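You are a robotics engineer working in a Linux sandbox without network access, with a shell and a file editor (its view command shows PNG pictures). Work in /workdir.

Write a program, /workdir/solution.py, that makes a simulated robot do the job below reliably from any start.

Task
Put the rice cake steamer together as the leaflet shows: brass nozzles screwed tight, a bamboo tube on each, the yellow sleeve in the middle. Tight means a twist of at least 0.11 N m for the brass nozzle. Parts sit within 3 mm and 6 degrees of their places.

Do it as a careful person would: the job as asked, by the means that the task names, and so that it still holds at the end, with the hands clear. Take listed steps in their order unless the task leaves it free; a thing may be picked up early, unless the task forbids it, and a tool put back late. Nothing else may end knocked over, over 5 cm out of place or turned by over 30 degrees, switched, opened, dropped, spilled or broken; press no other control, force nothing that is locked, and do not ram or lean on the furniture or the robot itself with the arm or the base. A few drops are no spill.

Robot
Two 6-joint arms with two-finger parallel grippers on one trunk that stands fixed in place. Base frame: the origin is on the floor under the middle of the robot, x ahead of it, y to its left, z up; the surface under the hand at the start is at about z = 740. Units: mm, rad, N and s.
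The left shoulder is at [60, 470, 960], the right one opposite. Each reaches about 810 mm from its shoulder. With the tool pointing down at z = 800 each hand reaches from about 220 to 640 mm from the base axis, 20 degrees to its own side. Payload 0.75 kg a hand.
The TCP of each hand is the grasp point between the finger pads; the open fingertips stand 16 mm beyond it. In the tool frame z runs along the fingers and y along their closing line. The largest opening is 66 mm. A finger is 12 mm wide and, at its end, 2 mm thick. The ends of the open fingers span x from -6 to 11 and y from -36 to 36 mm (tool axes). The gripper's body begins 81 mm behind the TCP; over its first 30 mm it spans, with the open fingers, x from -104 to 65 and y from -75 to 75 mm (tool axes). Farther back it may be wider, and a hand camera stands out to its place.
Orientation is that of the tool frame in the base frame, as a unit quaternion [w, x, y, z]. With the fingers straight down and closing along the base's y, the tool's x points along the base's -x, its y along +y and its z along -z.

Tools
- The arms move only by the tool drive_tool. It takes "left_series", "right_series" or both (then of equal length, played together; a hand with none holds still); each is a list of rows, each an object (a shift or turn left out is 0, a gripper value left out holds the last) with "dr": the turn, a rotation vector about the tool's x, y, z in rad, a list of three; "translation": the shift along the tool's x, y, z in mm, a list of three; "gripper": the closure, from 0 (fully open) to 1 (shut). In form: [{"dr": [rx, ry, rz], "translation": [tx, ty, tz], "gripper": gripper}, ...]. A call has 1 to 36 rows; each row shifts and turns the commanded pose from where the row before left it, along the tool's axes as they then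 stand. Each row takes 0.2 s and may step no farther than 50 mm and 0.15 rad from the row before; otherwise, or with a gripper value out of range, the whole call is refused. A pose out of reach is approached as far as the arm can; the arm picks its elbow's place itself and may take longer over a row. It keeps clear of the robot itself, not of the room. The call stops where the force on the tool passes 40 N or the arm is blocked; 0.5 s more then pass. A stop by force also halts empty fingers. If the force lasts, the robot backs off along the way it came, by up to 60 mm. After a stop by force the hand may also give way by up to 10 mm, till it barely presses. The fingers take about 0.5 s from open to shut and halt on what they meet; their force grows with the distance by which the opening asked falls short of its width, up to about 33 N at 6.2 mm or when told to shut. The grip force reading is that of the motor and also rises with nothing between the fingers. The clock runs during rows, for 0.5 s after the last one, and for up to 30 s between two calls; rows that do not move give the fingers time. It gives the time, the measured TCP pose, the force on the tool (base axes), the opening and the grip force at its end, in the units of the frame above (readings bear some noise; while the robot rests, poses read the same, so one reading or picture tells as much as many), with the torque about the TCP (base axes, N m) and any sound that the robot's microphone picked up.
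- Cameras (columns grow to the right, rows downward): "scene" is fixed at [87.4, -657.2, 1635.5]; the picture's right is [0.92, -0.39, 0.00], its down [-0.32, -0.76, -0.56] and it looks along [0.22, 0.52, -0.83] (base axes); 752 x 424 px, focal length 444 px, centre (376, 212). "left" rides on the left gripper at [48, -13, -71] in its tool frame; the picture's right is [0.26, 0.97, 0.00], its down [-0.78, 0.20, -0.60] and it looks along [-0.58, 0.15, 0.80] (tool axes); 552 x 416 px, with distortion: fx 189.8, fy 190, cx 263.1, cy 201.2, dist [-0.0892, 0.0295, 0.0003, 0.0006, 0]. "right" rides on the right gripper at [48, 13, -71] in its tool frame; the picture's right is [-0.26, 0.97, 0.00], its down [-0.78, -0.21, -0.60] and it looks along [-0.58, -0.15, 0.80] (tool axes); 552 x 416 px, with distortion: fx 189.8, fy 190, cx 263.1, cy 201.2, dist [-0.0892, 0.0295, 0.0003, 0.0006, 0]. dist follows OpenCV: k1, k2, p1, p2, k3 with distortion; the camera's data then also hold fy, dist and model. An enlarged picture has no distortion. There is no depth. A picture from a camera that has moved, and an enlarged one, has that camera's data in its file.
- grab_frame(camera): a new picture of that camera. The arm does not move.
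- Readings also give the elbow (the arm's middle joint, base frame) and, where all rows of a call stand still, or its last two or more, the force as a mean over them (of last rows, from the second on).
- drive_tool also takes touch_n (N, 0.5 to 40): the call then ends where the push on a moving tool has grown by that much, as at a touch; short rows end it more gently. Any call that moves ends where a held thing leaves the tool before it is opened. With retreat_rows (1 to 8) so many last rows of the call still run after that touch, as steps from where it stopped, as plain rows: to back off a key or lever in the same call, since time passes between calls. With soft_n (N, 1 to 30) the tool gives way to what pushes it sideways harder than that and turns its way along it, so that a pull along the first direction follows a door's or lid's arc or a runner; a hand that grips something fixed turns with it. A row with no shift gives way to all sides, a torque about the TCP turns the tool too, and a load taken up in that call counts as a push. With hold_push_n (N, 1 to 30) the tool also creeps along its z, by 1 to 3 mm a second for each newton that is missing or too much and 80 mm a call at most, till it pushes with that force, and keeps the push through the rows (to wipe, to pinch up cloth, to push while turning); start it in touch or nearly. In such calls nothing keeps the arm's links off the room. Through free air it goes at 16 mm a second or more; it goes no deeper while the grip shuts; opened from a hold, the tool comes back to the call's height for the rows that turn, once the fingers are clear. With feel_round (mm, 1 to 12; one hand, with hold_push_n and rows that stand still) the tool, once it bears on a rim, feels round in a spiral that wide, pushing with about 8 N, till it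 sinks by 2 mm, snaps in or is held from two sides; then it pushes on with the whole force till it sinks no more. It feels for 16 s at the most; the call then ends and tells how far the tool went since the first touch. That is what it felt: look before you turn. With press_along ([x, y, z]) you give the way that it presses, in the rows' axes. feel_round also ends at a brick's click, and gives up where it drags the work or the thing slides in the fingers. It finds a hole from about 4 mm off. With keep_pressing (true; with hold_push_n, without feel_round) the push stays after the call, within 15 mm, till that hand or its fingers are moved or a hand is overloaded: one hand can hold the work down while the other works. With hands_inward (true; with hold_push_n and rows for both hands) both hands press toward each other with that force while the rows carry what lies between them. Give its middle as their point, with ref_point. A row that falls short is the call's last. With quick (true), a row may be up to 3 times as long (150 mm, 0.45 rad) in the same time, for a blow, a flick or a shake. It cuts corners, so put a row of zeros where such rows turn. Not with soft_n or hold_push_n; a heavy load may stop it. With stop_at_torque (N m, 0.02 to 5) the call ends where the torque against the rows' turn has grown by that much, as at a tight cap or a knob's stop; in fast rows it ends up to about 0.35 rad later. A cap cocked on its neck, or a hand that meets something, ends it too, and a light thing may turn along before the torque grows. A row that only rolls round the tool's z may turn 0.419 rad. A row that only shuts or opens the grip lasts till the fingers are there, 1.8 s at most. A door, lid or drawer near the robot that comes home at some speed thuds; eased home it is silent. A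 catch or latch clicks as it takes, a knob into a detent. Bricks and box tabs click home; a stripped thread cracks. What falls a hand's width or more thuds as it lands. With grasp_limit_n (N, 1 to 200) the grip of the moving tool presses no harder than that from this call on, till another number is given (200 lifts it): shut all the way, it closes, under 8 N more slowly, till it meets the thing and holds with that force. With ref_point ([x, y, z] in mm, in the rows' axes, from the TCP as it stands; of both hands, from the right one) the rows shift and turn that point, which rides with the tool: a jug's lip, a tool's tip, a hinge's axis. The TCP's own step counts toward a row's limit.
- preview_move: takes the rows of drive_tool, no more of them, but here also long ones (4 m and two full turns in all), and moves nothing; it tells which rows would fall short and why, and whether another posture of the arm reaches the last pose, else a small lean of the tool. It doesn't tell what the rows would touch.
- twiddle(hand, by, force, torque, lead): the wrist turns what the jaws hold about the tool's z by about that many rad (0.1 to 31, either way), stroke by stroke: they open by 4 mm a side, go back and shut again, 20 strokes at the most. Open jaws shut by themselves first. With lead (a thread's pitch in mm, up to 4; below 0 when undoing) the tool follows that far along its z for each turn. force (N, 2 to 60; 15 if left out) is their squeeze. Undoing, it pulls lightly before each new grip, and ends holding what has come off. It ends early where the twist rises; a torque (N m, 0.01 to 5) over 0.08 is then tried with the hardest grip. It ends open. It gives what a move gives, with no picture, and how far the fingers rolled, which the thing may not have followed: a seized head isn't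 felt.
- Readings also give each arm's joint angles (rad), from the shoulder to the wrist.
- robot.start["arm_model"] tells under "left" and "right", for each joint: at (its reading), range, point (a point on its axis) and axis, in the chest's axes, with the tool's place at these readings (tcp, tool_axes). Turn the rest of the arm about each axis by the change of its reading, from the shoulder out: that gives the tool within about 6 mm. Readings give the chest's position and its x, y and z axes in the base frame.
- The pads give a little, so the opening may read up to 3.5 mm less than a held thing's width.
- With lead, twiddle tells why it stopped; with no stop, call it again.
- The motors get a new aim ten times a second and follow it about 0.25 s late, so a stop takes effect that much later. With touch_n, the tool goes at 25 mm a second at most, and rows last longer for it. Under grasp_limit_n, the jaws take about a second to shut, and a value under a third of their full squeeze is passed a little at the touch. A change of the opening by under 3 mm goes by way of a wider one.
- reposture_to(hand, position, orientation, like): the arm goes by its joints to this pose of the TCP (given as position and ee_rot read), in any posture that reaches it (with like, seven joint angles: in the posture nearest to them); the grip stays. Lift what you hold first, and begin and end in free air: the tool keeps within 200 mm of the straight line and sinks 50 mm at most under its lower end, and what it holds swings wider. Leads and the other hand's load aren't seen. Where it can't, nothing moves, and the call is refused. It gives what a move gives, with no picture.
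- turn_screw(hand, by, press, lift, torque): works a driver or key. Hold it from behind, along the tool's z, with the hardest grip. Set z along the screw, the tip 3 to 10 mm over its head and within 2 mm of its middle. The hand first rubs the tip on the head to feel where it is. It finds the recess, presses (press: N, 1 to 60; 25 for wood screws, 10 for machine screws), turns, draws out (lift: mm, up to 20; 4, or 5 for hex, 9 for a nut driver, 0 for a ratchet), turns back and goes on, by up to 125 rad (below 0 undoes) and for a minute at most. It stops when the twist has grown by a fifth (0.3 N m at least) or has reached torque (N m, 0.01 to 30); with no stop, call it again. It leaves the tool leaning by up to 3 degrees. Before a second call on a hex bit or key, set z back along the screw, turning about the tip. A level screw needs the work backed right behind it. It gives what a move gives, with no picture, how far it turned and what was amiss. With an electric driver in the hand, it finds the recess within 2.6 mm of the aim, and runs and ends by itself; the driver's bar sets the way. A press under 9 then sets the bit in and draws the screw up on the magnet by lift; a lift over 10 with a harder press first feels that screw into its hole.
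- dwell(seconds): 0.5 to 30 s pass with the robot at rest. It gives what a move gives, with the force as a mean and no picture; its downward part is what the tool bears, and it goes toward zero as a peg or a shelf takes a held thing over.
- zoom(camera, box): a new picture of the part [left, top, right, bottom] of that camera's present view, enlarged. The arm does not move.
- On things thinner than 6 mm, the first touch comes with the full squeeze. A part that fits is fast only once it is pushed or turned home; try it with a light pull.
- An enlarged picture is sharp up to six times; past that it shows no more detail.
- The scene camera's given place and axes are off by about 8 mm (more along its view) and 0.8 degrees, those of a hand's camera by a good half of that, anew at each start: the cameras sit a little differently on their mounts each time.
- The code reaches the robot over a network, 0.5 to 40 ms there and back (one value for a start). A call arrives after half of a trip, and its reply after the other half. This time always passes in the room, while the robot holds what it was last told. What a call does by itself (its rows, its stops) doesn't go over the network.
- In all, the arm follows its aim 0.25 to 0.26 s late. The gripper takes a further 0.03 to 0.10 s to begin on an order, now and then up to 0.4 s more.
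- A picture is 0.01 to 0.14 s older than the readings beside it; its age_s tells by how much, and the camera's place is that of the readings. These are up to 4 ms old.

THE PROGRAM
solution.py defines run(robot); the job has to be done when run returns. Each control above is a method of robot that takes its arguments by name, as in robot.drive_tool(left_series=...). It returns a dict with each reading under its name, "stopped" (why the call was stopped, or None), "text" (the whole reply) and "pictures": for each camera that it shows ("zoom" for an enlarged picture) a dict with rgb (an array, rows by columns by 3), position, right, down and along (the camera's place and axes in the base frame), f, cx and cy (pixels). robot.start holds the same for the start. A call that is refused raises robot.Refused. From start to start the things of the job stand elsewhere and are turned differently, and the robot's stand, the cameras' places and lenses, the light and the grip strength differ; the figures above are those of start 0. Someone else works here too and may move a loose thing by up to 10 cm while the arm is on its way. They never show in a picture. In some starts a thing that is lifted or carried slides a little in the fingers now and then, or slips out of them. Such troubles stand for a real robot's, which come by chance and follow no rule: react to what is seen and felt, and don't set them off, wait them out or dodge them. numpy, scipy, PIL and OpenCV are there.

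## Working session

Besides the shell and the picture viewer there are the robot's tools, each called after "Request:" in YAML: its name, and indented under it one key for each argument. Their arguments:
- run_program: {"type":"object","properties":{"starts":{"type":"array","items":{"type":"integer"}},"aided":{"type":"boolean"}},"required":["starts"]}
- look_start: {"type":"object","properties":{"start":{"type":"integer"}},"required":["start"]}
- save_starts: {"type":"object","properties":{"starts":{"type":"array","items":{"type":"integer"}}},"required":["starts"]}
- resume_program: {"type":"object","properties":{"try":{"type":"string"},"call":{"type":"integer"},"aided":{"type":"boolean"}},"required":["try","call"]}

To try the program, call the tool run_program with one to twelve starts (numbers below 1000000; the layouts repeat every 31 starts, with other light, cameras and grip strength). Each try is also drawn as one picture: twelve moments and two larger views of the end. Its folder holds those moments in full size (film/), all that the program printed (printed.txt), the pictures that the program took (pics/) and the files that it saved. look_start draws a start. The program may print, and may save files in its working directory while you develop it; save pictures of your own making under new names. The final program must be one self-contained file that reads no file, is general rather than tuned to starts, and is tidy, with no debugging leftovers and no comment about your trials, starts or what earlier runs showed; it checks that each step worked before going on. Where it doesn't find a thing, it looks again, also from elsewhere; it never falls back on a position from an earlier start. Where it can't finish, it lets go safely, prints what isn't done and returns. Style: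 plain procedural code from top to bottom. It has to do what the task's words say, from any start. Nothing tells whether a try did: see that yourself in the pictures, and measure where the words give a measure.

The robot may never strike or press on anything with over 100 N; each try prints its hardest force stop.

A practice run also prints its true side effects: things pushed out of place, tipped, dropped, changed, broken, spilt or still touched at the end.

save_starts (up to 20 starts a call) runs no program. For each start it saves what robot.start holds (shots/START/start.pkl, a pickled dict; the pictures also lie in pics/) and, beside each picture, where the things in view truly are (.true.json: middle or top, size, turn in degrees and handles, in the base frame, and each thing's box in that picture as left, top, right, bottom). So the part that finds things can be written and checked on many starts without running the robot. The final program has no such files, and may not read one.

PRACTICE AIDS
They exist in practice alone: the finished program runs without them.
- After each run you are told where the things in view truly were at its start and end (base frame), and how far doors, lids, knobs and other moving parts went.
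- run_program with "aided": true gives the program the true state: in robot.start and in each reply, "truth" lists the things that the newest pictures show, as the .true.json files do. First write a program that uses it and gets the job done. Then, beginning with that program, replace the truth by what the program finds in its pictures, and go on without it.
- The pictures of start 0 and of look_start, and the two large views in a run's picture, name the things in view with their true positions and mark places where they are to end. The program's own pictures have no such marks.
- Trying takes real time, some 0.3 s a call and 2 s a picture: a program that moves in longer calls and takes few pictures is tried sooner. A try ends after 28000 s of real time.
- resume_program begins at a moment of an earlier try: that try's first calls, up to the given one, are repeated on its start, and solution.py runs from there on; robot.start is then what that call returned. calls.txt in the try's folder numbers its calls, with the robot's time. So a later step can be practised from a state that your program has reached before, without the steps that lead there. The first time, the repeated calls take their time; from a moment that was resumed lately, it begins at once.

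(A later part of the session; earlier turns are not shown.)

```bash
cd /workdir; cat src/g_room.py src/h_plan.py
```

```text
# ---------------------------------------------------------------- room for the hand, on maps of height

FINE, MAP_CORNER, MAP_SIZE = 2.0, np.array([-100, -900]), (900, 520)
FINGER_MARGINS, BODY_MARGINS, TRAVEL_MARGIN = np.array([3, 6, 10, 16]), np.array([8, 11, 15, 22]), 22
CROWDING = np.array([np.inf, 4.0, 1.6, 0.5, 0.0])  # the cost of a pose, by the number of margins that it keeps
# A finger's sections in the tool's axes: z, x from, x to, y from, y to; y counts from half of the opening.
FINGER = np.array([(-72, -32, 10, 7, 30), (-55, -32, 24, 7, 30), (-30, -19, 16.5, 5, 22.5), (16, -2, 7.5, 0, 2.5)])


def skin(low, high):
    points = grid(*[np.linspace(a, b, int((b - a) / 15) + 2) for a, b in zip(low, high)])
    return points[((points == low) | (points == high)).any(1)]


BODY = np.vstack([skin((-32, -75, -100), (10, 75, -72)), skin((42, -26, -90), (66, 26, -66)),
                  skin((-104, -22, -130), (-55, 22, -93))] + [ring(42, z)[::8, :3] for z in range(-230, -90, 20)])


def finger_cloud(width):
    z = np.r_[16, 12, 7:-73:-7]
    x0, x1, y0, y1 = (np.interp(z, FINGER[:, 0], column) for column in FINGER.T[1:])
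    points = np.vstack([np.c_[x, y, z] for x, y in ((x0, y0), (x1, y0), (x0, y1), (x1, y1), ((x0 + x1) / 2, y1))])
    return np.vstack([finger_points(points, side, width) for side in (1, -1)])


def height_map(things, margins):
    """For each margin: the greatest height within that distance."""
    heights = np.full(MAP_SIZE, TABLE, np.float32)
    pieces = S.clutter + [apply(t.pose, piece) for t in but(None, things + S.boards) for piece in solids(t.form)]
    for piece in sorted(pieces, key=lambda piece: piece[:, 2].max()):
        cells = np.rint((piece[:, :2] - MAP_CORNER) / FINE).astype(np.int32)
        cv2.fillConvexPoly(heights, cv2.convexHull(cells), piece[:, 2].max())
    discs = [cv2.getStructuringElement(cv2.MORPH_ELLIPSE, (2 * int(np.ceil(m / FINE)) + 1,) * 2) for m in margins]
    return np.dstack([cv2.dilate(heights, disc) for disc in discs])


def headroom(heights, poses, cloud):
    """For each pose and margin: how far the cloud stays over the map."""
    points = apply(poses, cloud)
    return (points[..., 2:] - lookup(heights, (points[..., :2] - MAP_CORNER) / FINE, TABLE)).min(-2)


def surroundings(things, between_fingers=None):
    return height_map(but(between_fingers, things), FINGER_MARGINS), height_map(things, BODY_MARGINS)


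def strain(hand, poses):
    """The cost of reaching each series of poses; infinite where the arm can't."""
    q = backward(hand, poses)
    least = np.where((np.abs(np.diff(q, axis=-2)) > 1.2).any((-1, -2)), -1, slack(hand, q).min(-1))
    return np.where(least > 0.04, 2.5 * np.clip(1 - least / 0.25, 0, 1), np.inf)


def awkwardness(hand, poses, width, around, lift):
    """The cost of tool poses that the hand comes down to from lift mm above."""
    cost = strain(hand, at(np.linspace(0, lift, 4)[:, None] * Z) @ poses[:, None])
    cost[np.abs(poses[:, 2, 1]) > 0.4] = np.inf
    fine = np.isfinite(cost)
    if fine.any():
        kept = headroom(around[0], poses[fine], finger_cloud(width)) > 1.5
        kept &= headroom(around[1], poses[fine], BODY) > 0.6 * BODY_MARGINS
        cost[fine] += CROWDING[kept.sum(1)] + 2 * np.abs(poses[fine, 2, 1])
    return cost


def route(hand, A, B, heights, cloud):
    """The lowest clear way from A to B: up, across by the joints, and down. Gives its two corners' joint angles."""
    def clear(q):
        return headroom(heights, forward(hand, q), cloud)[:, 0] > 16

    ends = []
    for T in (A, B):
        q = backward(hand, at(np.arange(0, 280, 14)[:, None] * Z) @ T)
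        q = q[np.cumprod(slack(hand, q) > -0.04) > 0]
        ends.append(q[clear(q)])
    for i, j in sorted(np.ndindex(len(ends[0]), len(ends[1])), key=lambda pair: sum(pair) + max(pair)):
        if clear(np.linspace(ends[0][i], ends[1][j], 36)).all():
            return ends[0][i], ends[1][j]
    return None


def hand_cloud(width, held=None, hold=None):
    return np.vstack([finger_cloud(width), BODY] + ([apply(hold, thing_cloud(held))] if held else []))


def travel(hand, T):
    """Take the hand, with what it holds, over all things to a pose."""
    heights = height_map(but(S.held, S.things), [TRAVEL_MARGIN])
    tops = route(hand, tool(hand), T, heights, hand_cloud(opening(hand), S.held, S.hold))
    if tops is None:
        raise Trouble(f"the {hand} hand has no clear way")
    if gap(tool(hand), forward(hand, tops[0]))[0] > 1:
        line(hand, forward(hand, tops[0]))
    drive(hand, swing_path(hand, joints(hand), tops[1], 130 if S.held else 180))
    if gap(T, forward(hand, tops[1]))[0] > 1:
        line(hand, T)


def park(hand):
    T = pointing([250, SIDE[hand] * 470, 1050])
    if gap(tool(hand), T)[0] > 60:
        travel(hand, T)


def take_turn(hand):
    """One arm works at a time."""
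    park("left" if hand == "right" else "right")


# ---------------------------------------------------------------- choosing grips and places

# Where a thing is gripped (y and heights), how far beyond the TCP that point lies in the fingers (depths),
# the tool's leans in degrees with the best one first, and the thickness between the pads.
GRIPS = {
    "boiler": Bag(y=54, heights=(50,), depths=(8,), leans=(0, 12, 24, 35), size=2),
    "lid": Bag(y=TAB_Y, heights=(PLATE + 11,), depths=(8,), leans=(0, 10, 20, 30), size=7),
    "nozzle": Bag(heights=(24.5,), depths=(8,), leans=(0, 10, 20, 30, 60, 75, 90), size=18),
    "tube": Bag(heights=(88, 62), depths=(0, 9), leans=(35, 0, 15, 25, 45, 55, 65), size=28),
    "sleeve": Bag(heights=(40, 28), depths=(0, 9), leans=(40, 0, 15, 28, 50, 60), size=38),
}
ENTRY = {"lid": SKIRT, "nozzle": STUD_TOP - PLATE - THREAD, "tube": HEIGHT["nozzle"] - DISC_TOP, "sleeve": HEIGHT["tube"]}
HOVER, OPEN_WIDE, OPEN_NARROW = 14.0, 24.0, 16.0
UPRIGHT_REACH, LEANING_REACH = 572.0, 650.0  # from a shoulder, with the tool straight down and with it leaning


def grips(kind, slides=(0,)):
    """Tool poses in a thing's frame, each with a cost."""
    g = GRIPS[kind]
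    sides, headings = ((0,), (0,)) if kind in HEIGHT else ((g.y, -g.y), (0, np.pi))
    x, y, height, depth, lean, heading = grid(slides, sides, g.heights, g.depths, g.leans, headings).T
    poses = pointing(np.c_[x, y, height], heading, np.radians(lean)) @ at(-depth[:, None] * Z)
    return poses, np.abs(lean - g.leans[0]) / 20 + (height != g.heights[0]) + 0.4 * (depth != g.depths[0]) + np.abs(x) / 30


def alike(kind, T, flips=False):
    """All the poses that put a thing in the same place."""
    if kind not in HEIGHT:
        return T @ about(Z, np.array([0, np.pi]))
    T = at(place(T)) @ about(Z, np.arctan2(T[1, 2], T[0, 2])) @ about(Y, tilt_of(T))
    poses = T @ about(Z, np.radians(np.arange(0, 360, 10)))
    if kind != "nozzle" and flips and tilt_of(T) > 1:
        return np.vstack([poses, poses @ at(HEIGHT[kind] * Z) @ about(X, np.pi)])
    return poses


def costs(kind, poses, spare, around, lift, wanted=None):
    """The cost of holding a thing, for each hand, grip and pose of the thing."""
    tools = grips(kind)[0]
    table = np.full((len(SIDE), len(tools), len(poses)), np.inf)
    for h, g in np.argwhere(np.ones(table.shape[:2]) if wanted is None else wanted):
        table[h, g] = awkwardness(list(SIDE)[h], poses @ tools[g], GRIPS[kind].size + spare, around, lift)
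    return table


def pick_options(thing):
    others = beside(thing)
    around = surroundings(others)
    starts = alike(thing.kind, thing.pose, True) if thing.kind in HEIGHT else thing.pose[None]
    table = costs(thing.kind, starts, OPEN_WIDE, around, 100) + grips(thing.kind)[1][:, None]
    return Bag(thing=thing, around=around, heights=height_map(others, [TRAVEL_MARGIN]), starts=starts, costs=table)


def best_way(picks, goals, put_costs):
    """The cheapest pair of a pick and a put that the same grip joins by a clear route, or None."""
    thing, options = picks.thing, []
    tools = grips(thing.kind)[0]
    for h, g in np.argwhere(np.isfinite(picks.costs.min(2) + put_costs.min(2))):
        hand, total = list(SIDE)[h], picks.costs[h, g][:, None] + put_costs[h, g]
        turning = np.abs(backward(hand, picks.starts @ tools[g])[:, None] - backward(hand, goals @ tools[g]))
        total = total + 0.12 * np.nan_to_num(turning).sum(2)
        for i, j in zip(*np.unravel_index(np.argsort(total, None)[:12:4], total.shape)):
            options.append(Bag(cost=total[i, j], hand=hand, thing=thing, grip=tools[g], start=picks.starts[i], goal=goals[j]))
    for way in sorted(options, key=lambda way: way.cost)[:15]:
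        cloud = hand_cloud(GRIPS[thing.kind].size, thing, inverse(way.grip))
        if np.isfinite(way.cost) and route(way.hand, way.start @ way.grip, way.goal @ way.grip, picks.heights, cloud):
            return way
    return None


def mounting(thing, stud):
    """Where a thing is to go, on what, and the costs of putting it there. A sleeve may be let go on the way down."""
    kind = thing.kind
    under = {"lid": S.boiler, "nozzle": S.lid, "tube": mounted("nozzle", stud), "sleeve": mounted("tube", stud)}[kind]
    goal = S.boiler.pose @ LID_SEAT if kind == "lid" else seat(kind, stud, False)
    around = surroundings(beside(thing), under if kind == "sleeve" else None)
    goals, tables = [], []
    for drop in (0, 12, 25, 40, 55, 70) if kind == "sleeve" else (0,):
        goals.append(alike(kind, at(drop * Z) @ goal))
        tables.append(costs(kind, goals[-1], OPEN_NARROW, around, ENTRY[kind] - drop + 30) + drop / 12 + 6 * (drop > 40))
    return Bag(under=under, seat=goal, goals=np.vstack(goals), costs=np.dstack(tables))


def way_to_mount(picks, target):
    """way.entry is the height over the goal at which the thing meets what it goes on."""
    way = best_way(picks, target.goals, target.costs)
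    if way:
        way.under, way.entry = target.under, ENTRY[picks.thing.kind] - (way.goal - target.seat)[2, 3]
    return way


def on_table(points, margin):
    """Which points lie within the outline of all that stands on the table."""
    return np.array([cv2.pointPolygonTest(S.table, p[:2].tolist(), True) > margin for p in points])


def free_spots(thing, heights, keep_off):
    """Level spots with room round them, and their costs."""
    spots = grid(np.arange(240, 700, 15), np.arange(-600, 620, 15), [0])
    spots[:, 2] = level_at(spots)
    free = lookup(heights, (spots[:, :2] - MAP_CORNER) / FINE)[:, 0] < spots[:, 2] + 1
    free &= np.all([level_at(spots + p) == spots[:, 2] for p in ring(26, 0)[::6, :3]], axis=0)
    for T in keep_off:
        free &= ~over(Bag(form=FORMS["boiler"], pose=T), spots, 60)
    spots = spots[free][on_table(spots[free], 30)]
    taken = np.vstack([apply(t.pose, thing_cloud(t)) for t in but(thing, S.things)])[::5, :2]
    room = np.array([length(taken - p[:2]).min() for p in spots])
    cost = length(spots - place(thing.pose)) / 150 + np.clip(85 - room, 0, None) / 12
    return spots[room > 38], cost[room > 38]


def standing(kind, spot):
    """Poses to set a part down in, with their costs. A nozzle also drops onto its foot from a slant."""
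    tilts = (0, 38) if kind == "nozzle" else (0,)
    poses = at(spot + 0.5 * Z) @ resting_poses(kind, tilts, range(0, 360, 10))
    poses = np.vstack([alike(kind, poses[0]), poses[1:] @ about(Z, np.pi)])
    return poses, 3 * (tilt_of(poses) > 0.1)


def way_aside(picks, keep_off=(), target=None):
    """A way to stand a part on a free spot; with a target, on one from which it can go on to there."""
    thing, best = picks.thing, None
    spots, spot_costs = free_spots(thing, picks.heights, keep_off)
    if target:
        spot_costs = spot_costs + length(spots - place(target.seat)) / 200
    least = picks.costs.min() + (target.costs.min() if target else 0)
    wanted, tried = np.isfinite(picks.costs.min(2)), np.full((1, 3), np.inf)
    for k in np.argsort(spot_costs):
        if len(tried) > 60 or (best and best.cost < spot_costs[k] + least + 2.5):
            break
        if length(tried - spots[k]).min() < 35:
            continue
        tried = np.vstack([tried, spots[k]])
        goals, extra = standing(thing.kind, spots[k])
        way = best_way(picks, goals, costs(thing.kind, goals, OPEN_WIDE, picks.around, 100, wanted) + extra)
        if way:
            way.under, way.entry, way.onward = None, 0, 0
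            if target:
                again = costs(thing.kind, goals[:36], OPEN_WIDE, picks.around, 100, np.isfinite(target.costs.min(2)))
                way.onward = (again.min(2) + target.costs.min(2) + grips(thing.kind)[1]).min()
            way.cost += spot_costs[k] + way.onward
            best = way if way.cost < (best.cost if best else np.inf) else best
    return best


def stud_reach(poses):
    """How far each stud of a boiler is from each shoulder."""
    studs = apply(poses, np.outer(STUDS, X))
    return np.stack([length((studs - shoulder(hand))[..., :2]) for hand in SIDE], -1)


def out_of_reach(poses):
    """By how much the studs of a boiler are too far for screwing from straight above."""
    return stud_reach(poses).min(-1).max(-1) - UPRIGHT_REACH


def drag_grips(thing, path):
    """Grips that can slide a boiler or a lid along a path, cheapest first."""
    tools, grip_costs = grips(thing.kind, (0, -35, 35, -70, 70) if thing is S.boiler else (0,))
    stops = np.vstack([at(60 * Z) @ path[:1], path, at(40 * Z) @ path[-1:]])
    options = [Bag(hand=hand, thing=thing, start=thing.pose, grip=G, cost=cost) for hand in SIDE
               for G, cost in zip(tools, grip_costs + strain(hand, stops @ tools[:, None])) if np.isfinite(cost)]
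    return sorted(options, key=lambda way: way.cost)


def way_to_drag(thing, path):
    around, options = surroundings(but(thing, S.things)), drag_grips(thing, path)
    for way in options:
        way.cost += awkwardness(way.hand, path @ way.grip, GRIPS[thing.kind].size + OPEN_WIDE, around, 0).max()
    return min((way for way in options if np.isfinite(way.cost)), key=lambda way: way.cost, default=None)


def slide_path(A, B):
    far, angle = gap(A, B)
    return np.array([between(A, B, share) for share in np.linspace(0, 1, int(far / 15 + angle / 0.12) + 2)])


def in_the_way(path):
    """The loose parts that the boiler would touch on a path, or would stand too near at its end."""
    def touches(part, T, margin):
        return (np.abs(apply(inverse(T), part)[..., :2]) < np.add((133, 55), margin)).all(-1).any()

    clouds = [(t, apply(t.pose, thing_cloud(t))[::4]) for t in loose_parts()]
    return [t for t, part in clouds if touches(part, path[len(path) // 4:], 12) or touches(part, path[-1], (12, 20))]


def boiler_path():
    """The path to slide the boiler to where all studs can be screwed from above, or at least nearer to that."""
    rim, start = loop(115, 55, 8, 0, spacing=6)[::3, :3], S.boiler.pose
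    x, y, yaw = grid(np.arange(280, 620, 8), np.arange(-260, 300, 8), np.radians(np.arange(0, 180, 10))).T
    turns = (yaw - yaw_of(start) + np.pi / 2) % np.pi - np.pi / 2
    poses = at(np.c_[x, y, 0 * x + TABLE]) @ about(Z, yaw_of(start) + turns)
    excess = out_of_reach(poses)
    cost = length(place(poses) - place(start)) / 150 + 0.3 * np.abs(turns) + np.abs(yaw - np.pi / 2)
    cost += 10 * (excess > 0) + np.clip(excess + 15, 0, None) / 15
    cost += np.clip(stud_reach(poses).max((-1, -2)) - LEANING_REACH, 0, None) / 30
    cost[(excess > out_of_reach(start) - 10) & (excess > 0)] = np.inf
    best, best_cost = None, np.inf
    for k in np.argsort(cost):
        if cost[k] >= best_cost:
            break
        footprint = apply(poses[k], rim)
        if any(over(board, footprint, 10).any() for board in S.boards) or not on_table(footprint[::4], -12).all():
            continue
        path = slide_path(start, poses[k])
        if any(over(board, apply(path[len(path) // 4:], rim), 5).any() for board in S.boards):
            continue
        total = cost[k] + 1.5 * len(in_the_way(path))
        if total < best_cost:
            total += min((way.cost for way in drag_grips(S.boiler, path)), default=np.inf) / 2
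        if total < best_cost:
            best, best_cost = path, total
    if best is None:
        raise Trouble("the boiler can't be brought within reach")
    return best


def showing(view, thing):
    """How well a view fixes a thing's place, from 0 to 1: that takes edges which run both ways."""
    tangents = visible_edges(view, thing.form, thing.pose, but(thing, S.things))[1][:, :2]
    fewest = np.linalg.eigvalsh(tangents.T @ tangents)[0]
    return fewest / (fewest + 12)


def viewpoint(things, hands, poses, extra_costs):
    """Of these hands and tool poses, the pair that gives the best view of the things."""
    width = opening(hands[0]) if S.held else WIDEST
    heights = height_map(but(S.held, S.things), [TRAVEL_MARGIN])
    clear, options = headroom(heights, poses, hand_cloud(width, S.held, S.hold))[:, 0] > 20, []
    for hand in hands:
        view = Bag(**{**vars(S.arm[hand].blank), "width": width})
        mask_fingers(view, S.arm[hand].mount)
        cost = extra_costs + strain(hand, poses[:, None]) + 0.1 * np.abs(backward(hand, poses) - joints(hand)).sum(1)
        for T, own in zip(poses[clear & np.isfinite(cost)], cost[clear & np.isfinite(cost)]):
            view.camera = T @ S.arm[hand].mount
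            if S.held:
                S.held.pose = T @ S.hold
            options.append((own - 20 * sum(showing(view, thing) for thing in things), hand, T))
    if not options:
        raise Trouble(f"no camera gets a view of the {things[0]}")
    return min(options, key=lambda option: option[0])[1:]
```

```bash
cd /workdir; cat src/i_act.py src/j_main.py
```

```text
# ---------------------------------------------------------------- looking, picking and putting

def look(hand, things):
    """An enlarged view of these things."""
    blank = S.arm[hand].blank
    points = apply(inverse(camera_of(hand, motors(hand))), np.vstack([corners(t) for t in things]))
    size = np.array(blank.usable.shape[::-1], float)
    pixels = project(blank, points)[0].clip(0, size)
    half = size / 2 * np.clip(((np.ptp(pixels, axis=0) + 40) / size).max(), 0.2, 1)
    centre = np.clip((pixels.min(0) + pixels.max(0)) / 2, half, size - half)
    return hand_view(hand, snapshot(hand, np.r_[centre - half, centre + half]))


def measure(view, thing, shift, tilt, variants=np.eye(4)[None]):
    """Fit a thing to a close view. If it doesn't fit well, it is searched for nearby, also in turned variants."""
    others, reaches = but(thing, S.things), (5, 3, 2, 1.2, 0.8, 0.6)
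    T, share = fit([view], thing.form, thing.pose, shift, tilt, reaches, others)
    if share < 0.6:
        poses, across = at(place(thing.pose)) @ variants @ at(-place(thing.pose)) @ thing.pose, np.arange(-14, 15, 2)
        shifts = grid(across, across, across[1::2] if shift[2] > 2 else [0])
        for guess in scan([view], thing.form, poses, shifts, 2, others):
            T, share = max((T, share), fit([view], thing.form, guess, shift, tilt, reaches[1:], others), key=lambda f: f[1])
    if share < 0.42:
        raise Trouble(f"the {thing} isn't seen where it should be")
    thing.pose = T
    if thing is S.lid:
        follow_lid()


def measure_resting(view, thing):
    flat, level = thing.kind not in HEIGHT, tilt_of(thing.pose) < 0.02 and thing.stud is None and thing is not S.lid
    spin, turns = 3 * (flat or tilt_of(thing.pose) > 1), about(Z, np.radians((0, -4, 4, -8, 8) if flat else (0,)))
    measure(view, thing, (4, 4, 1.5 if level else 2), (0, 0, spin) if level else (2, 2, spin), turns)


def measure_held(hand, view):
    """The thing may have slid or swung between the pads."""
    S.held.pose = tool(hand) @ S.hold
    swings = np.array([frame(turn(angle * tool(hand)[:3, 1]), 0 * Z) for angle in np.radians(np.arange(-20, 21, 5))])
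    measure(view, S.held, (3, 3, 3), (4, 4, 3 * (S.held is S.lid)), swings)
    S.hold = inverse(tool(hand)) @ S.held.pose


def hover_over(thing, T):
    """The tool pose T, raised till the fingertips are over the thing."""
    extra = 0 if thing.kind in HEIGHT else 20
    return at((corners(thing)[:, 2].max() + 16 + 12 + extra - T[2, 3]) * Z) @ T


def grasp(way):
    """Measure a thing from just above, and grip it. Tells whether it stood near enough to the plan for that."""
    hand, thing, size = way.hand, way.thing, GRIPS[way.thing.kind].size
    thing.pose = way.start
    take_turn(hand)
    jaws(hand, size + OPEN_WIDE)
    travel(hand, hover_over(thing, thing.pose @ way.grip))
    measure_resting(look(hand, [thing]), thing)
    T = thing.pose @ way.grip
    if gap(T, way.start @ way.grip)[0] > 7:
        return False
    settle(hand, hover_over(thing, T), within=2.5)
    line(hand, at(5 * Z) @ T, 50)
    settle(hand, T, within=0.9)
    jaws(hand, 0)
    if abs(opening(hand) - size + 1) > 3.5:
        raise Trouble(f"the fingers didn't close on the {thing}")
    S.held, S.hold, S.taken_at = thing, inverse(T) @ thing.pose, T
    return True


def release(hand, spare):
    """Let go, and lift the fingers clear."""
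    thing, S.held = S.held, None
    thing.pose = tool(hand) @ S.hold
    jaws(hand, GRIPS[thing.kind].size + spare)
    line(hand, hover_over(thing, tool(hand)), 60)


def lower(hand, goal, entry):
    """Lower the held thing along the goal's axis till it is there or stays put. Gives the height that is left."""
    def height():
        return apply(inverse(goal) @ tool(hand), place(S.hold))[2]

    settle(hand, goal @ at((entry + 3) * Z) @ inverse(S.hold), place(S.hold), 0.5)
    stalled, free_sag = 0, S.arm[hand].sag
    while height() > 0.6 and stalled < 6:
        before = height()
        step = np.clip(before - 3, 2.5, 2.5 if before > entry - 4 else 16)
        step_to(hand, goal @ at((before - min(step, before + 1)) * Z) @ inverse(S.hold))
        stalled = 0 if before - height() > 0.6 * step else stalled + step - before + height()
    S.arm[hand].sag = free_sag
    return height()


def aim_at(view, under, goal):
    """Measure what a thing is to go on, and move the goal along with that."""
    before = under.pose
    measure_resting(view, under)
    return under.pose @ inverse(before) @ goal


def put(way):
    """Bring the held thing over its goal, measure both there, and lower it. If it sticks, try a little aside."""
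    hand, thing, under, goal = way.hand, way.thing, way.under, way.goal
    for attempt in range(7):
        if thing is S.lid:  # it hides the boiler from straight above
            across = np.arange(-120, 121, 30)
            shifts = grid(across, across, (60, 100))
            travel(hand, viewpoint([under], [hand], at(shifts) @ goal @ inverse(S.hold), length(shifts) / 80)[1])
            thing.pose = tool(hand) @ S.hold
            goal = aim_at(look(hand, [under]), under, goal)
        travel(hand, at((way.entry + HOVER) * Z) @ goal @ inverse(S.hold))
        thing.pose = tool(hand) @ S.hold
        view = look(hand, [thing, under] if under else [thing])
        measure_held(hand, view)
        if under and thing is not S.lid:
            goal = aim_at(view, under, goal)
        if gap(S.hold, inverse(way.grip))[1] > 0.35:
            raise Trouble(f"the {thing} has swung in the fingers")
        aim = at(apply(about(Z, 2.5 * attempt), 2 * X * (attempt > 1))) @ goal
        settle(hand, at((way.entry + HOVER) * Z) @ aim @ inverse(S.hold), place(S.hold), 2.5)
        if lower(hand, aim, way.entry) < min(3.5, 0.5 * way.entry if under else 4):
            return
    raise Trouble(f"the {thing} doesn't go down into its place")


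def carry(way):
    """Move a thing, and see that it has come to rest as it should."""
    hand, thing = way.hand, way.thing
    if not grasp(way):
        return
    thing.stud = None
    put(way)
    release(hand, OPEN_NARROW if way.under else OPEN_WIDE)
    if thing is S.lid:
        S.lid_on, S.checked = True, False
        follow_lid()
    elif way.under:
        thing.pose = at((way.entry - ENTRY[thing.kind]) * Z) @ thing.pose
        measure(look(hand, [thing]), thing, (3, 3, 2), (2, 2, 0))
        note_stud(thing)
        if thing.stud is None:
            raise Trouble(f"the {thing} doesn't sit on its stud")
        S.checked = bool(loose_parts())
    else:
        thing.pose = at([*apply(thing.pose, 10 * Z)[:2], level_at(place(thing.pose))])
        measure_resting(look(hand, [thing]), thing)


def drag(way, goal):
    """Slide the boiler over the table, by its wall or by the lid that sits on it."""
    hand, thing = way.hand, way.thing
    if not grasp(way):
        return
    start, S.taken_at = tool(hand) @ S.hold, None
    goal = at((start - goal)[2, 3] * Z) @ goal
    lift = at(6 * Z * (thing is S.boiler))
    far, angle = gap(start, goal)
    poses = [lift @ between(start, goal, share) @ inverse(S.hold) for share in eased((far + 150 * angle) / 9)]
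    drive(hand, backward(hand, np.array(poses)))
    settle(hand, goal @ inverse(S.hold), place(S.hold), 2.5)
    release(hand, OPEN_NARROW)
    if thing is S.lid:
        join_lid_and_boiler(thing.pose)
        S.checked = False
    else:
        thing.pose = at([*place(thing.pose)[:2], TABLE]) @ about(Z, yaw_of(thing.pose))
        measure_resting(look_down_on([thing]), thing)


def look_down_on(things):
    """A view of the boiler, or of the lid and the boiler, from well above."""
    heading, lean, distance = grid(np.radians(np.arange(0, 360, 30)), np.radians((0, 14, 28)), (130, 170, 210)).T
    poses = pointing(middle(things[0]), yaw_of(things[0].pose) + heading, lean) @ at(-distance[:, None] * Z)
    hand, T = viewpoint(things, list(SIDE), poses, distance / 60)
    take_turn(hand)
    jaws(hand, WIDEST)
    travel(hand, T)
    return look(hand, things + [t for t in S.things if t.stud is not None])


# ---------------------------------------------------------------- screwing

PITCH, STROKE, SPIGOT_GRIP = 1.5, 5.4, 31.5
WRIST_STIFFNESS = 7.3  # N m for each rad that the last joint lags behind its aim
TWIST_ENOUGH, TWIST_LEAST = 0.17, 0.135  # N m; the job asks for 0.11


def twist(hand):
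    return SIDE[hand] * (motors(hand)[5] - S.arm[hand].aim[5]) * WRIST_STIFFNESS


def screw_stroke(hand, turned):
    """Turn the gripped nozzle through one stroke. Gives the turn so far, and whether it has come up tight."""
    idle, last, end = S.idle_twist, 0, turned + STROKE
    while turned < end - 0.01:
        step = min(0.8 if turned < 4.6 * np.pi and last < 0.1 else 0.27, end - turned)
        roll(hand, step, step * PITCH / (2 * np.pi))
        turned, now = turned + step, twist(hand) - idle
        if now > TWIST_ENOUGH or min(now, last) > TWIST_LEAST:
            return turned, True
        last = now
    return turned, False


def screw(nozzle):
    """Screw a nozzle down by its spigot, stroke by stroke, till the twist shows that it is tight."""
    hand = min(SIDE, key=lambda hand: length(place(nozzle.pose) - shoulder(hand)))
    wrist = backward(hand, pointing(place(nozzle.pose) + SPIGOT_GRIP * Z))[5] - S.arm[hand].offsets[5]

    def pose(height):
        return pointing(apply(nozzle.pose, 24 * Z) + (height - 24) * Z, STROKE / 2 - SIDE[hand] * wrist)

    take_turn(hand)
    jaws(hand, 34)
    travel(hand, pose(SPIGOT_GRIP + 30))
    turned = 0
    for _ in range(8):
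        measure(look(hand, [nozzle]), nozzle, (3, 3, 2), (2, 2, 0))
        line(hand, pose(SPIGOT_GRIP + 4), 40)
        settle(hand, pose(SPIGOT_GRIP), within=0.5)
        roll(hand, 0.1)
        S.idle_twist = twist(hand)
        jaws(hand, 0)
        if abs(opening(hand) - GRIPS["nozzle"].size + 1) > 3.5:
            raise Trouble("the fingers didn't close on the nozzle")
        roll(hand, 0, 2.0)
        turned, tight = screw_stroke(hand, turned)
        jaws(hand, 34)
        rise(hand, 9, 40)
        roll(hand, SIDE[hand] * motors(hand)[5] - STROKE / 2)
        if tight:
            measure(look(hand, [nozzle]), nozzle, (3, 3, 2), (2, 2, 0))
            nozzle.tight = bool((nozzle.pose - seat("nozzle", nozzle.stud))[2, 3] < 0.6 * THREAD)
            if nozzle.tight:
                return join_lid_and_boiler(at(place(nozzle.pose - seat("nozzle", nozzle.stud))) @ S.lid.pose)
    raise Trouble("a nozzle doesn't come up tight")


# ---------------------------------------------------------------- the job

# Poses of the left hand for looking over the table: x, y, z, heading and lean. The right hand mirrors them.
SURVEY = np.array([(250, 180, 1020, -20, 0), (340, 70, 960, -35, 0), (455, 30, 960, -25, 25), (470, 170, 990, 15, 20),
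                   (570, 300, 960, -85, 5), (450, 330, 950, -20, 25), (470, 470, 960, 10, 20), (330, 480, 980, 25, 5),
                   (330, 330, 950, -50, 5), (250, 470, 1050, 0, 0)], float)


def survey_pictures(hand, number):
    """Pictures from all over the hand's side; each further survey takes them from somewhere else."""
    take_turn(hand)
    jaws(hand, WIDEST)
    heights, pictures = height_map(S.things, [2 * TRAVEL_MARGIN]), []
    elsewhere = np.random.default_rng(number).uniform(-1, 1, SURVEY.shape) * (25, 35, 0, 25, 0) * (number > 0)
    for x, y, z, heading, lean in SURVEY + elsewhere:
        T = pointing([x, SIDE[hand] * y, z], np.radians(SIDE[hand] * heading), np.radians(lean))
        T = at(max(0, 30 - headroom(heights, T[None], hand_cloud(WIDEST)).min()) * Z) @ T
        if slack(hand, backward(hand, T)) > 0:
            travel(hand, T)
            pictures.append(snapshot(hand))
    return pictures


def survey(number):
    """Look over the whole table. The first survey that finds the things also calibrates the arms."""
    pictures = {hand: survey_pictures(hand, number) for hand in SIDE}
    first = S.table is None
    if first:
        for hand in SIDE:
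            find_mount(hand, pictures[hand])
    views = [hand_view(hand, picture) for hand in SIDE for picture in pictures[hand]]
    if first:
        errors, firm, spots = calibrate(views)
        for hand, arm in S.arm.items():
            balance_colours(hand, views)
            view = next(v for v in views if v.hand == hand)
            arm.blank = Bag(camera=np.eye(4), f=view.f, centre=view.centre, lens=view.lens, usable=view.usable)
    find_things(views)
    found = but(None, [S.boiler, S.lid] + S.boards + loose_parts())
    level = [thing for thing in found if straighten(thing)]
    if first:
        refine(views, level, errors, firm)
        for thing in found:
            if thing not in level:
                confirm(views, thing)
        S.clutter = find_clutter(spots)
        S.table = cv2.convexHull(np.vstack([corners(t)[:, :2] for t in level]).astype(np.float32))
    for thing in S.things:
        if thing.pose is None:
            raise Trouble(f"the {thing} isn't found")
    S.lid_on, S.checked = bool(lid_offset() < 15), False
    for thing in loose_parts():
        note_stud(thing)


def set_aside(thing, keep_off=(), target=None):
    """Stand a part somewhere else. If the hand can't get at it, its nearest neighbour goes first."""
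    way = way_aside(pick_options(thing), keep_off, target) if thing.kind in HEIGHT else None
    neighbours = sorted(but(thing, loose_parts()), key=lambda t: length(middle(t) - middle(thing)))
    for neighbour in neighbours[:3]:
        way = way or way_aside(pick_options(neighbour), [*keep_off, at(middle(thing)), at(middle(neighbour))])
    if not way:
        raise Trouble(f"no hand gets at the {thing}")
    carry(way)


def bring_boiler():
    """Slide the boiler to where the studs can be screwed from above. What is in the way is set aside first."""
    path = boiler_path()
    blocking = in_the_way(path)
    thing, own_path = (S.lid, path @ LID_SEAT) if S.lid_on else (S.boiler, path)
    way = None if blocking else way_to_drag(thing, own_path)
    if way:
        return drag(way, own_path[-1])
    set_aside(min(blocking or loose_parts(), key=lambda t: length(place(path) - middle(t)).min() - corners(t)[:, 2].max()), path)


def mount(choices):
    """Of these pairs of a thing and a stud, do the easiest. A part that is awkward is first stood somewhere better."""
    options, target = [], None
    for thing, stud in choices:
        if target is None or thing.kind == "sleeve":
            target = mounting(thing, stud)
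        way = way_to_mount(pick_options(thing), target)
        options.append((way.cost if way else np.inf, way, thing, target))
    cost, way, thing, target = min(options, key=lambda option: option[0])
    if way is None:
        return set_aside(thing, [S.boiler.pose], target)
    aside = cost > 7 and thing.kind in HEIGHT and way_aside(pick_options(thing), [S.boiler.pose], target)
    carry(aside if aside and aside.onward + 3 < cost else way)


def check_steamer():
    """Measure all that has been put together. The boiler's handles tell whether the lid sits in the middle."""
    view = look_down_on([S.lid, S.boiler])
    measure_resting(view, S.lid)
    S.boiler.pose = at([*place(S.lid.pose)[:2], TABLE]) @ about(Z, yaw_of(S.lid.pose))
    measure(view, S.boiler, (4, 4, 0.5), (0, 0, 0.5))
    S.lid_on = S.checked = bool(lid_offset() < 4.5)
    if S.lid_on:
        join_lid_and_boiler(S.lid.pose)
        for thing in [t for t in S.things if t.stud is not None and t.kind != "nozzle"]:
            measure_resting(view, thing)
            note_stud(thing)


def bare(kind):
    """The studs that lack a part of this kind, from right to left."""
    return sorted((stud for stud in range(len(STUDS)) if not mounted(kind, stud)), key=lambda stud: seat(kind, stud)[1, 3])


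def stud_for(part):
    """The leaflet shows the red sleeve on the left, the yellow one in the middle, the green one on the right."""
    if part.colour == "yellow":
        return 1
    studs = [stud for stud in bare(part.kind) if stud != 1 or part.kind != "sleeve"]
    return studs[0] if part.colour in ("brass", "green") else studs[-1]


def next_step():
    """The leaflet's next step, as words and a function; None when all is done."""
    untightened = [t for t in S.things if t.kind == "nozzle" and not t.tight]
    if S.lid_on and not S.checked:
        return "checking the steamer", check_steamer
    if untightened and out_of_reach(S.boiler.pose) > (16 if S.lid_on else 8):
        return "drawing the boiler within reach", bring_boiler
    if not S.lid_on:
        return "putting the lid on", lambda: mount([(S.lid, None)])
    for nozzle in untightened:
        if nozzle.stud is not None:
            return "screwing a nozzle tight", lambda: screw(nozzle)
    for kind in HEIGHT:
        if bare(kind):
            return f"putting the {kind}s on", lambda: mount([(t, stud_for(t)) for t in loose_parts() if t.kind == kind])
    return None


def let_go():
    """Set down what is held where it was taken, open the hands and lift them."""
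    for hand in SIDE:
        if length(place(tool(hand)) - [250, SIDE[hand] * 470, 1050]) < 60:
            continue
        try:
            if S.held and S.taken_at is not None and opening(hand) > GRIPS[S.held.kind].size - 5:
                travel(hand, at(HOVER * Z) @ S.taken_at)
                lower(hand, S.taken_at @ S.hold, 0)
                S.held.pose = S.taken_at @ S.hold
        except (Trouble, S.robot.Refused) as trouble:
            print(f"While setting down the {S.held}: {trouble}.")
        S.held = None
        try:
            jaws(hand, opening(hand) + OPEN_NARROW)
            park(hand)
        except (Trouble, S.robot.Refused) as trouble:
            print(f"While lifting the hand: {trouble}.")


def run(robot):
    S.robot, S.reply = robot, robot.start
    S.arm = {hand: Bag(offsets=np.zeros(6)) for hand in SIDE}
    S.boiler, S.lid, S.boards = Thing("boiler"), Thing("lid"), [Thing("nozzle board"), Thing("tube board")]
    S.things = [S.boiler, S.lid] + [Thing(kind, colour) for kind, colour in ROUND_PARTS]
    S.clutter, S.table, S.held, S.hold, S.lid_on, S.checked = [], None, None, None, False, False
    for hand in SIDE:
        forget_aim(hand)
    work(0)


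def work(first):
    doing = "finding the things"
    for attempt in range(first, 10):
        try:
            survey(attempt)
            for _ in range(50):
                step = next_step()
                if step is None:
                    for hand in SIDE:
                        park(hand)
                    print("The steamer is put together.")
                    return
                doing, action = step
                action()
            break
        except (Trouble, S.robot.Refused) as trouble:
            print(f"While {doing}: {trouble}. Looking again.")
            let_go()
    let_go()
    print(f"Not done: {doing}, and what follows it in the leaflet.")
```

```bash
cd /workdir; cat dev.py tr.sh t_calls.py ed.py off.py t_plan.py par2.sh
```

```text
import pickle as _pk, time as _tm, resource as _rs
np.set_printoptions(suppress=True,precision=2,linewidth=200)
RESUME=None
_tr=open('trace.txt','w')
def note(*a): print(f"{getattr(S.robot,'n',0)} {S.reply['time']:.0f}s",*a,file=_tr,flush=True)
_print=print
def print(*a,**k):
    _print(*a,**k)
    if 'file' not in k: note('PRINT',*a)
class Logged:
    def __init__(s,robot,n=0):
        s.r=robot;s.start=robot.start;s.Refused=robot.Refused;s.n=n;s.truth=robot.start.get('truth');s.f=open('log.pkl','wb');s.put('start',{},robot.start)
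    def put(s,name,k,r):
        r=dict(r)
        r['pictures']={c:{**p,'rgb':cv2.imencode('.png',p['rgb'],[cv2.IMWRITE_PNG_COMPRESSION,1])[1]} for c,p in r.get('pictures',{}).items()}
        _pk.dump((name,k,r),s.f);s.f.flush()
    def __getattr__(s,name):
        def f(**k):
            r=getattr(s.r,name)(**k);s.n+=1;s.put(name,k,r)
            if r.get('pictures') and 'truth' in r: s.truth=r['truth']
            if r.get('stopped') or r.get('sound'): note('EVENT',r.get('stopped'),r.get('sound'))
            return r
        return f
def state(): return {**{k:v for k,v in vars(S).items() if k not in('robot','reply','things','boards','boiler','lid','held')},'all':[{k:v for k,v in vars(t).items() if k!='form'} for t in S.things+S.boards]}
def setstate(d):
    al=[]
    for v in d.pop('all'): t=Thing(v['kind'],v['colour']);vars(t).update(v);al.append(t)
    vars(S).update(d);S.things,S.boards=al[:-2],al[-2:];S.boiler,S.lid=al[:2];S.held=None
def sketch(view,t,name):
    a=view.rgb.copy();a[~view.usable]//=2
    p,_=visible_edges(view,t.form,t.pose,but(t,S.things))
    for u in project(view,p)[0]: cv2.circle(a,tuple(int(v*16) for v in u),12,(255,0,255),-1,cv2.LINE_AA,4)
    cv2.imwrite(f'd{S.robot.n:04d}_{name}.jpg',a[...,::-1])
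def pp(T): return f"{np.round(T[:3,3],1)} z{np.round(np.degrees(T[:2,2]),1)} yaw{np.degrees(np.arctan2(T[1,0],T[0,0])):.1f}"
def true_of(t):
    c=[u for u in S.robot.truth or [] if u['name'].endswith(t.kind) and (t.colour or '') in u['name']]
    if not c: return ''
    u=min(c,key=lambda u:length(middle(t)-u['centre']));return f"TRUE {u['centre']} {u['yaw']} T{u['tilt']}".replace('.0','')
def wrap(name):
    def deco(f):
        old=globals()[name];globals()[name]=lambda *a,**k:f(old,*a,**k)
    return deco
_last=[0]
@wrap('fit')
def _(old,*a,**k):
    r=old(*a,**k);_last[0]=max(_last[0],r[1]);return r
@wrap('measure')
def _(old,view,t,*a,**k):
    b=t.pose;_last[0]=0
    try: return old(view,t,*a,**k)
    finally: sketch(view,t,t.kind);note('  meas',t,pp(t.pose),'d',np.round(place(t.pose)-place(b),1),f'{_last[0]:.2f}',true_of(t))
@wrap('next_step')
def _(old):
    r=old();_pk.dump(state(),open(f'ck{S.robot.n}.pkl','wb'));note('STEP',r and r[0],f'cpu {_tm.process_time():.0f}',f'lid {lid_offset():.1f}' if S.lid_on else '');return r
@wrap('grasp')
def _(old,w):
    note(' grasp',w.hand,w.thing,f'lean {np.degrees(np.pi-tilt_of(w.grip)):.0f} cost {w.cost:.1f}',pp(w.start),'to',pp(w.goal) if hasattr(w,'goal') else '')
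    r=old(w);note('  gripped',r,opening(w.hand),S.reply[w.hand+'_grasp_force']);return r
@wrap('lower')
def _(old,h,g,e):
    n=S.robot.n;r=old(h,g,e);note(f'  lowered {r:.1f} in {S.robot.n-n}',np.round(apply(inverse(g)@tool(h),place(S.hold)),1),S.reply[h+'_wrist_force']);return r
@wrap('survey')
def _(old,n):
    try: return old(n)
    finally:
        note('SURVEY',n,[np.degrees(a.offsets).round(1).tolist() for a in S.arm.values()])
        for t in S.things: note('   ',t,t.stud,t.pose is not None and pp(t.pose))
_tw=[]
@wrap('twist')
def _(old,h):
    r=old(h);_tw.append(r);return r
@wrap('screw_stroke')
def _(old,h,t,*a):
    del _tw[:-1];p=place(tool(h));r=old(h,t,*a);note(f'  stroke {h} {r[0]/6.283:.2f} idle {_tw[0]:.2f}',np.round(np.array(_tw[1:])-_tw[0],2),np.round(place(tool(h))-p,1),opening(h),S.reply[h+'_grasp_force']);return r
@wrap('run')
def _(old,robot):
    try:
        if not RESUME: return old(Logged(robot))
        setstate(_pk.load(open(f'/workdir/runs/{RESUME[0]}/ck{RESUME[1]}.pkl','rb')));S.robot=Logged(robot,RESUME[1]);S.reply=robot.start
        sv=globals()['survey'];globals()['survey']=lambda n:n and sv(n);work(0)
    finally: print(f"time {S.reply['time']:.0f} cpu {_tm.process_time():.0f} MB {_rs.getrusage(0).ru_maxrss/1000:.0f}")
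# tr.sh run_start from to : compact trace
awk -v a=$2 -v b=$3 '$1>=a && $1<=b' runs/$1/trace.txt | grep -vE "stroke|gripped True| (free|disc|undo|do) |^[0-9]+ [0-9]+s     " | sed -E 's/^([0-9]+) [0-9]+s +/\1 /; s/(brass|bamboo) //g; s/ +/ /g; s/\[ /[/g; s/ \]/]/g; s/z\[-?0\. -?0\.\] //g; s/(yaw-?[0-9]+)\.[0-9]/\1/g; s/, /,/g; s/ cpu [0-9]+//; s/putting the //' | cut -c1-170
import sys
exec(open('off.py').read())
L=load(sys.argv[1],False);a,b=int(sys.argv[2]),int(sys.argv[3])
for i in range(a,b+1):
    n,k,r=L[i]
    if n!='drive_tool': print(i,n);continue
    h='left' if 'left_series' in k else 'right';S.reply=r;T=read_pose(h)
    d=sum(np.array(x.get('translation',[0,0,0])) for x in k[h+'_series'])
    g=[x['gripper'] for x in k[h+'_series'] if 'gripper' in x]
    print(i,h[0],len(k[h+'_series']),'cmd',(T[:3,:3]@d).round(1),'at',place(T).round(1),'F',r[h+'_wrist_force'],'w',r[h+'_opening'],np.round(g,2) if g else '',r['stopped'] or '')
import re
def sub(f,a,b,n=1):
    f='/workdir/src/'+f;s=open(f).read()
    assert s.count(a)>=1,(f,a[:60])
    assert n!=1 or s.count(a)==1,('many',f,a[:60])
    open(f,'w').write(s.replace(a,b))
def fn(f,name,text):
    """replace (or delete) a top-level function"""
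    f='/workdir/src/'+f;s=open(f).read()
    m=re.search(r'^def '+name+r'\(.*?(?=^\S|\Z)',s.replace('\ndef '+name+'(','\ndef '+name+'(',1),re.S|re.M)
    i=s.index('\ndef '+name+'(')+1
    m=re.search(r'\n\n\n(?=\S)',s[i:]);j=i+m.end() if m else len(s)
    text=text.strip('\n')
    s=s[:i]+((text+('\n\n\n' if m else '\n')) if text else '')+s[j:]
    open(f,'w').write(s.rstrip('\n')+'\n')
import glob,json,pickle,sys,time
for _f in sorted(glob.glob('/workdir/src/*.py')): exec(compile(open(_f).read(),_f,'exec'))
from rl import load
from mont import mont
np.set_printoptions(suppress=True,precision=2,linewidth=200)
D=np.radians
SV=[0,1,2,4,5,6,7,8,9,11,14,15]
def draw(view,items,k=1.0,others=(),gam=1):
    a=cv2.resize((255*(view.rgb/255)**gam).astype(np.uint8),None,fx=k,fy=k,interpolation=cv2.INTER_CUBIC)
    a[cv2.resize(view.usable.astype(np.uint8),a.shape[1::-1])==0]//=2
    for form,T in items:
        p,t=visible_edges(view,form,T,others)
        for u in project(view,p)[0]: cv2.circle(a,tuple(int(v*16) for v in (u+.5)*k-.5),14,(255,0,255),-1,cv2.LINE_AA,4)
    return a
def truth(s):
    th={}
    for c in ['scene','left','right']:
        for t in json.load(open(f'/workdir/shots/{s}/pics/000_{c}.true.json'))['things']: th[(t['name'],tuple(t['centre']))]=t
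    out=list(th.values());nb={4:(507,288,-84),6:(420,385,-93),7:(477,439,-84)}.get(s)
    if nb: out.append(dict(name='nozzle board',centre=[*nb[:2],756],yaw=nb[2],tilt=0,size=[270,250,32],foot_top_z=[740,772]))
    return out
def shots_of(d,n=10):
    L=load(d);S.arm={h:Bag(offsets=np.zeros(6)) for h in SIDE};S.reply=L[0][2];raw={h:[] for h in SIDE}
    for nm,k,r in L:
        if 'left_opening' in r: S.reply=r
        h=k.get('camera')
        if nm=='grab_frame' and h in SIDE and len(raw[h])<n: raw[h].append({**r['pictures'][h],"angles": motors(h), "width": opening(h), "tool": read_pose(h)})
    return raw
def surveyed(d,n=10):
    raw=shots_of(d,n)
    for h in SIDE: find_mount(h,raw[h])
    views=[hand_view(h,c) for h in SIDE for c in raw[h]]
    return views,calibrate(views)
def cal(s):
    S.arm,views,spots=pickle.load(open(f'sv{s}.pkl','rb'))
    for v in views:
        w=make_view({'rgb':v.rgb,'f':1,'cx':0,'cy':0},None,None);v.gx,v.gy,v.faint=w.gx,w.gy,w.faint
    return views,spots
def save(s,views,spots):
    pickle.dump((S.arm,[Bag(**{k:x for k,x in vars(v).items() if k not in('gx','gy')}) for v in views],spots),open(f'sv{s}.pkl','wb'))
def pp(T): return f"{np.round(T[:3,3],1)} z{np.round(np.degrees(T[:2,2]),1)} yaw{np.degrees(np.arctan2(T[1,0],T[0,0])):.1f}"
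# planning only: things jump to their goals
__name__='x';exec(open('t_find.py').read())
def world(s):
    init();tr=truth(s);S.arm={h:Bag(offsets=np.zeros(6)) for h in SIDE};S.clutter=[];S.held=S.hold=None;S.checked=False
    for t in S.things+S.boards:
        u=next(u for u in tr if u['name'].endswith(t.kind) and (t.colour or '') in u['name']);tr.remove(u)
        if t.kind in HEIGHT: t.pose=at(u['centre'])@about(Z,D(u['yaw']))@about(Y,D(u['tilt']))@at(-HEIGHT[t.kind]/2*Z)
        else: t.pose=at([*u['centre'][:2],u['foot_top_z'][0]])@about(Z,D(u['yaw']))
        if t.kind in HEIGHT and not u['tilt']: t.pose[2,3]=u['foot_top_z'][0]
        pass
    for t in loose_parts(): straighten(t)
    S.table=cv2.convexHull(np.vstack([corners(t)[:,:2] for t in S.things+S.boards]).astype(np.float32))
def lean(way):
    return f"{np.degrees(np.pi-tilt_of(way.grip)):.0f}"
def carry(way):
    t=way.thing;t.pose=way.goal
    out.append(f"{way.hand[0].upper()}:{t.kind[0]}{lean(way)}"+('' if way.under else f">{place(way.goal)[:2].astype(int)}")+f"({way.cost:.1f})"+(f"drop{ENTRY[t.kind]-way.entry:.0f}" if way.under and ENTRY[t.kind]-way.entry>1 else ''))
    if t is S.lid: S.lid_on=True;join_lid_and_boiler(t.pose)
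    elif way.under: t.pose=at((way.entry-ENTRY[t.kind])*Z)@t.pose;note_stud(t);assert t.stud is not None
def drag(way,goal):
    path=[goal]
    way.thing.pose=path[-1];out.append(f"{way.hand[0].upper()}:drag{lean(way)}x{way.grip[0,3]:.0f}>{place(path[-1])[:2].astype(int)}y{np.degrees(yaw_of(path[-1]))%180:.0f}({way.cost:.1f})")
def screw(n): n.tight=True;follow_lid()
def check_steamer(): S.checked=True
def play():
    global out
    out=[];t0=time.time()
    try:
        for k in range(40):
            st=next_step()
            if not st: break
            st[1]()
        else: out.append('LOOP')
    except Trouble as e: out.append('FAIL '+str(e))
    return f"{time.time()-t0:.0f}s "+' '.join(out)
if sys.argv[0]=='t_plan.py':
  for s in map(int,sys.argv[1:]):
    world(s);print(s,play(),flush=True)
export OMP_NUM_THREADS=1 OPENBLAS_NUM_THREADS=1 OPENCV_FOR_THREADS_NUM=1
python $1 0 1 2 3 4 5 6 7 > a.txt 2>&1 & python $1 8 9 10 11 12 13 14 15 > b.txt 2>&1; wait; cat a.txt b.txt
```

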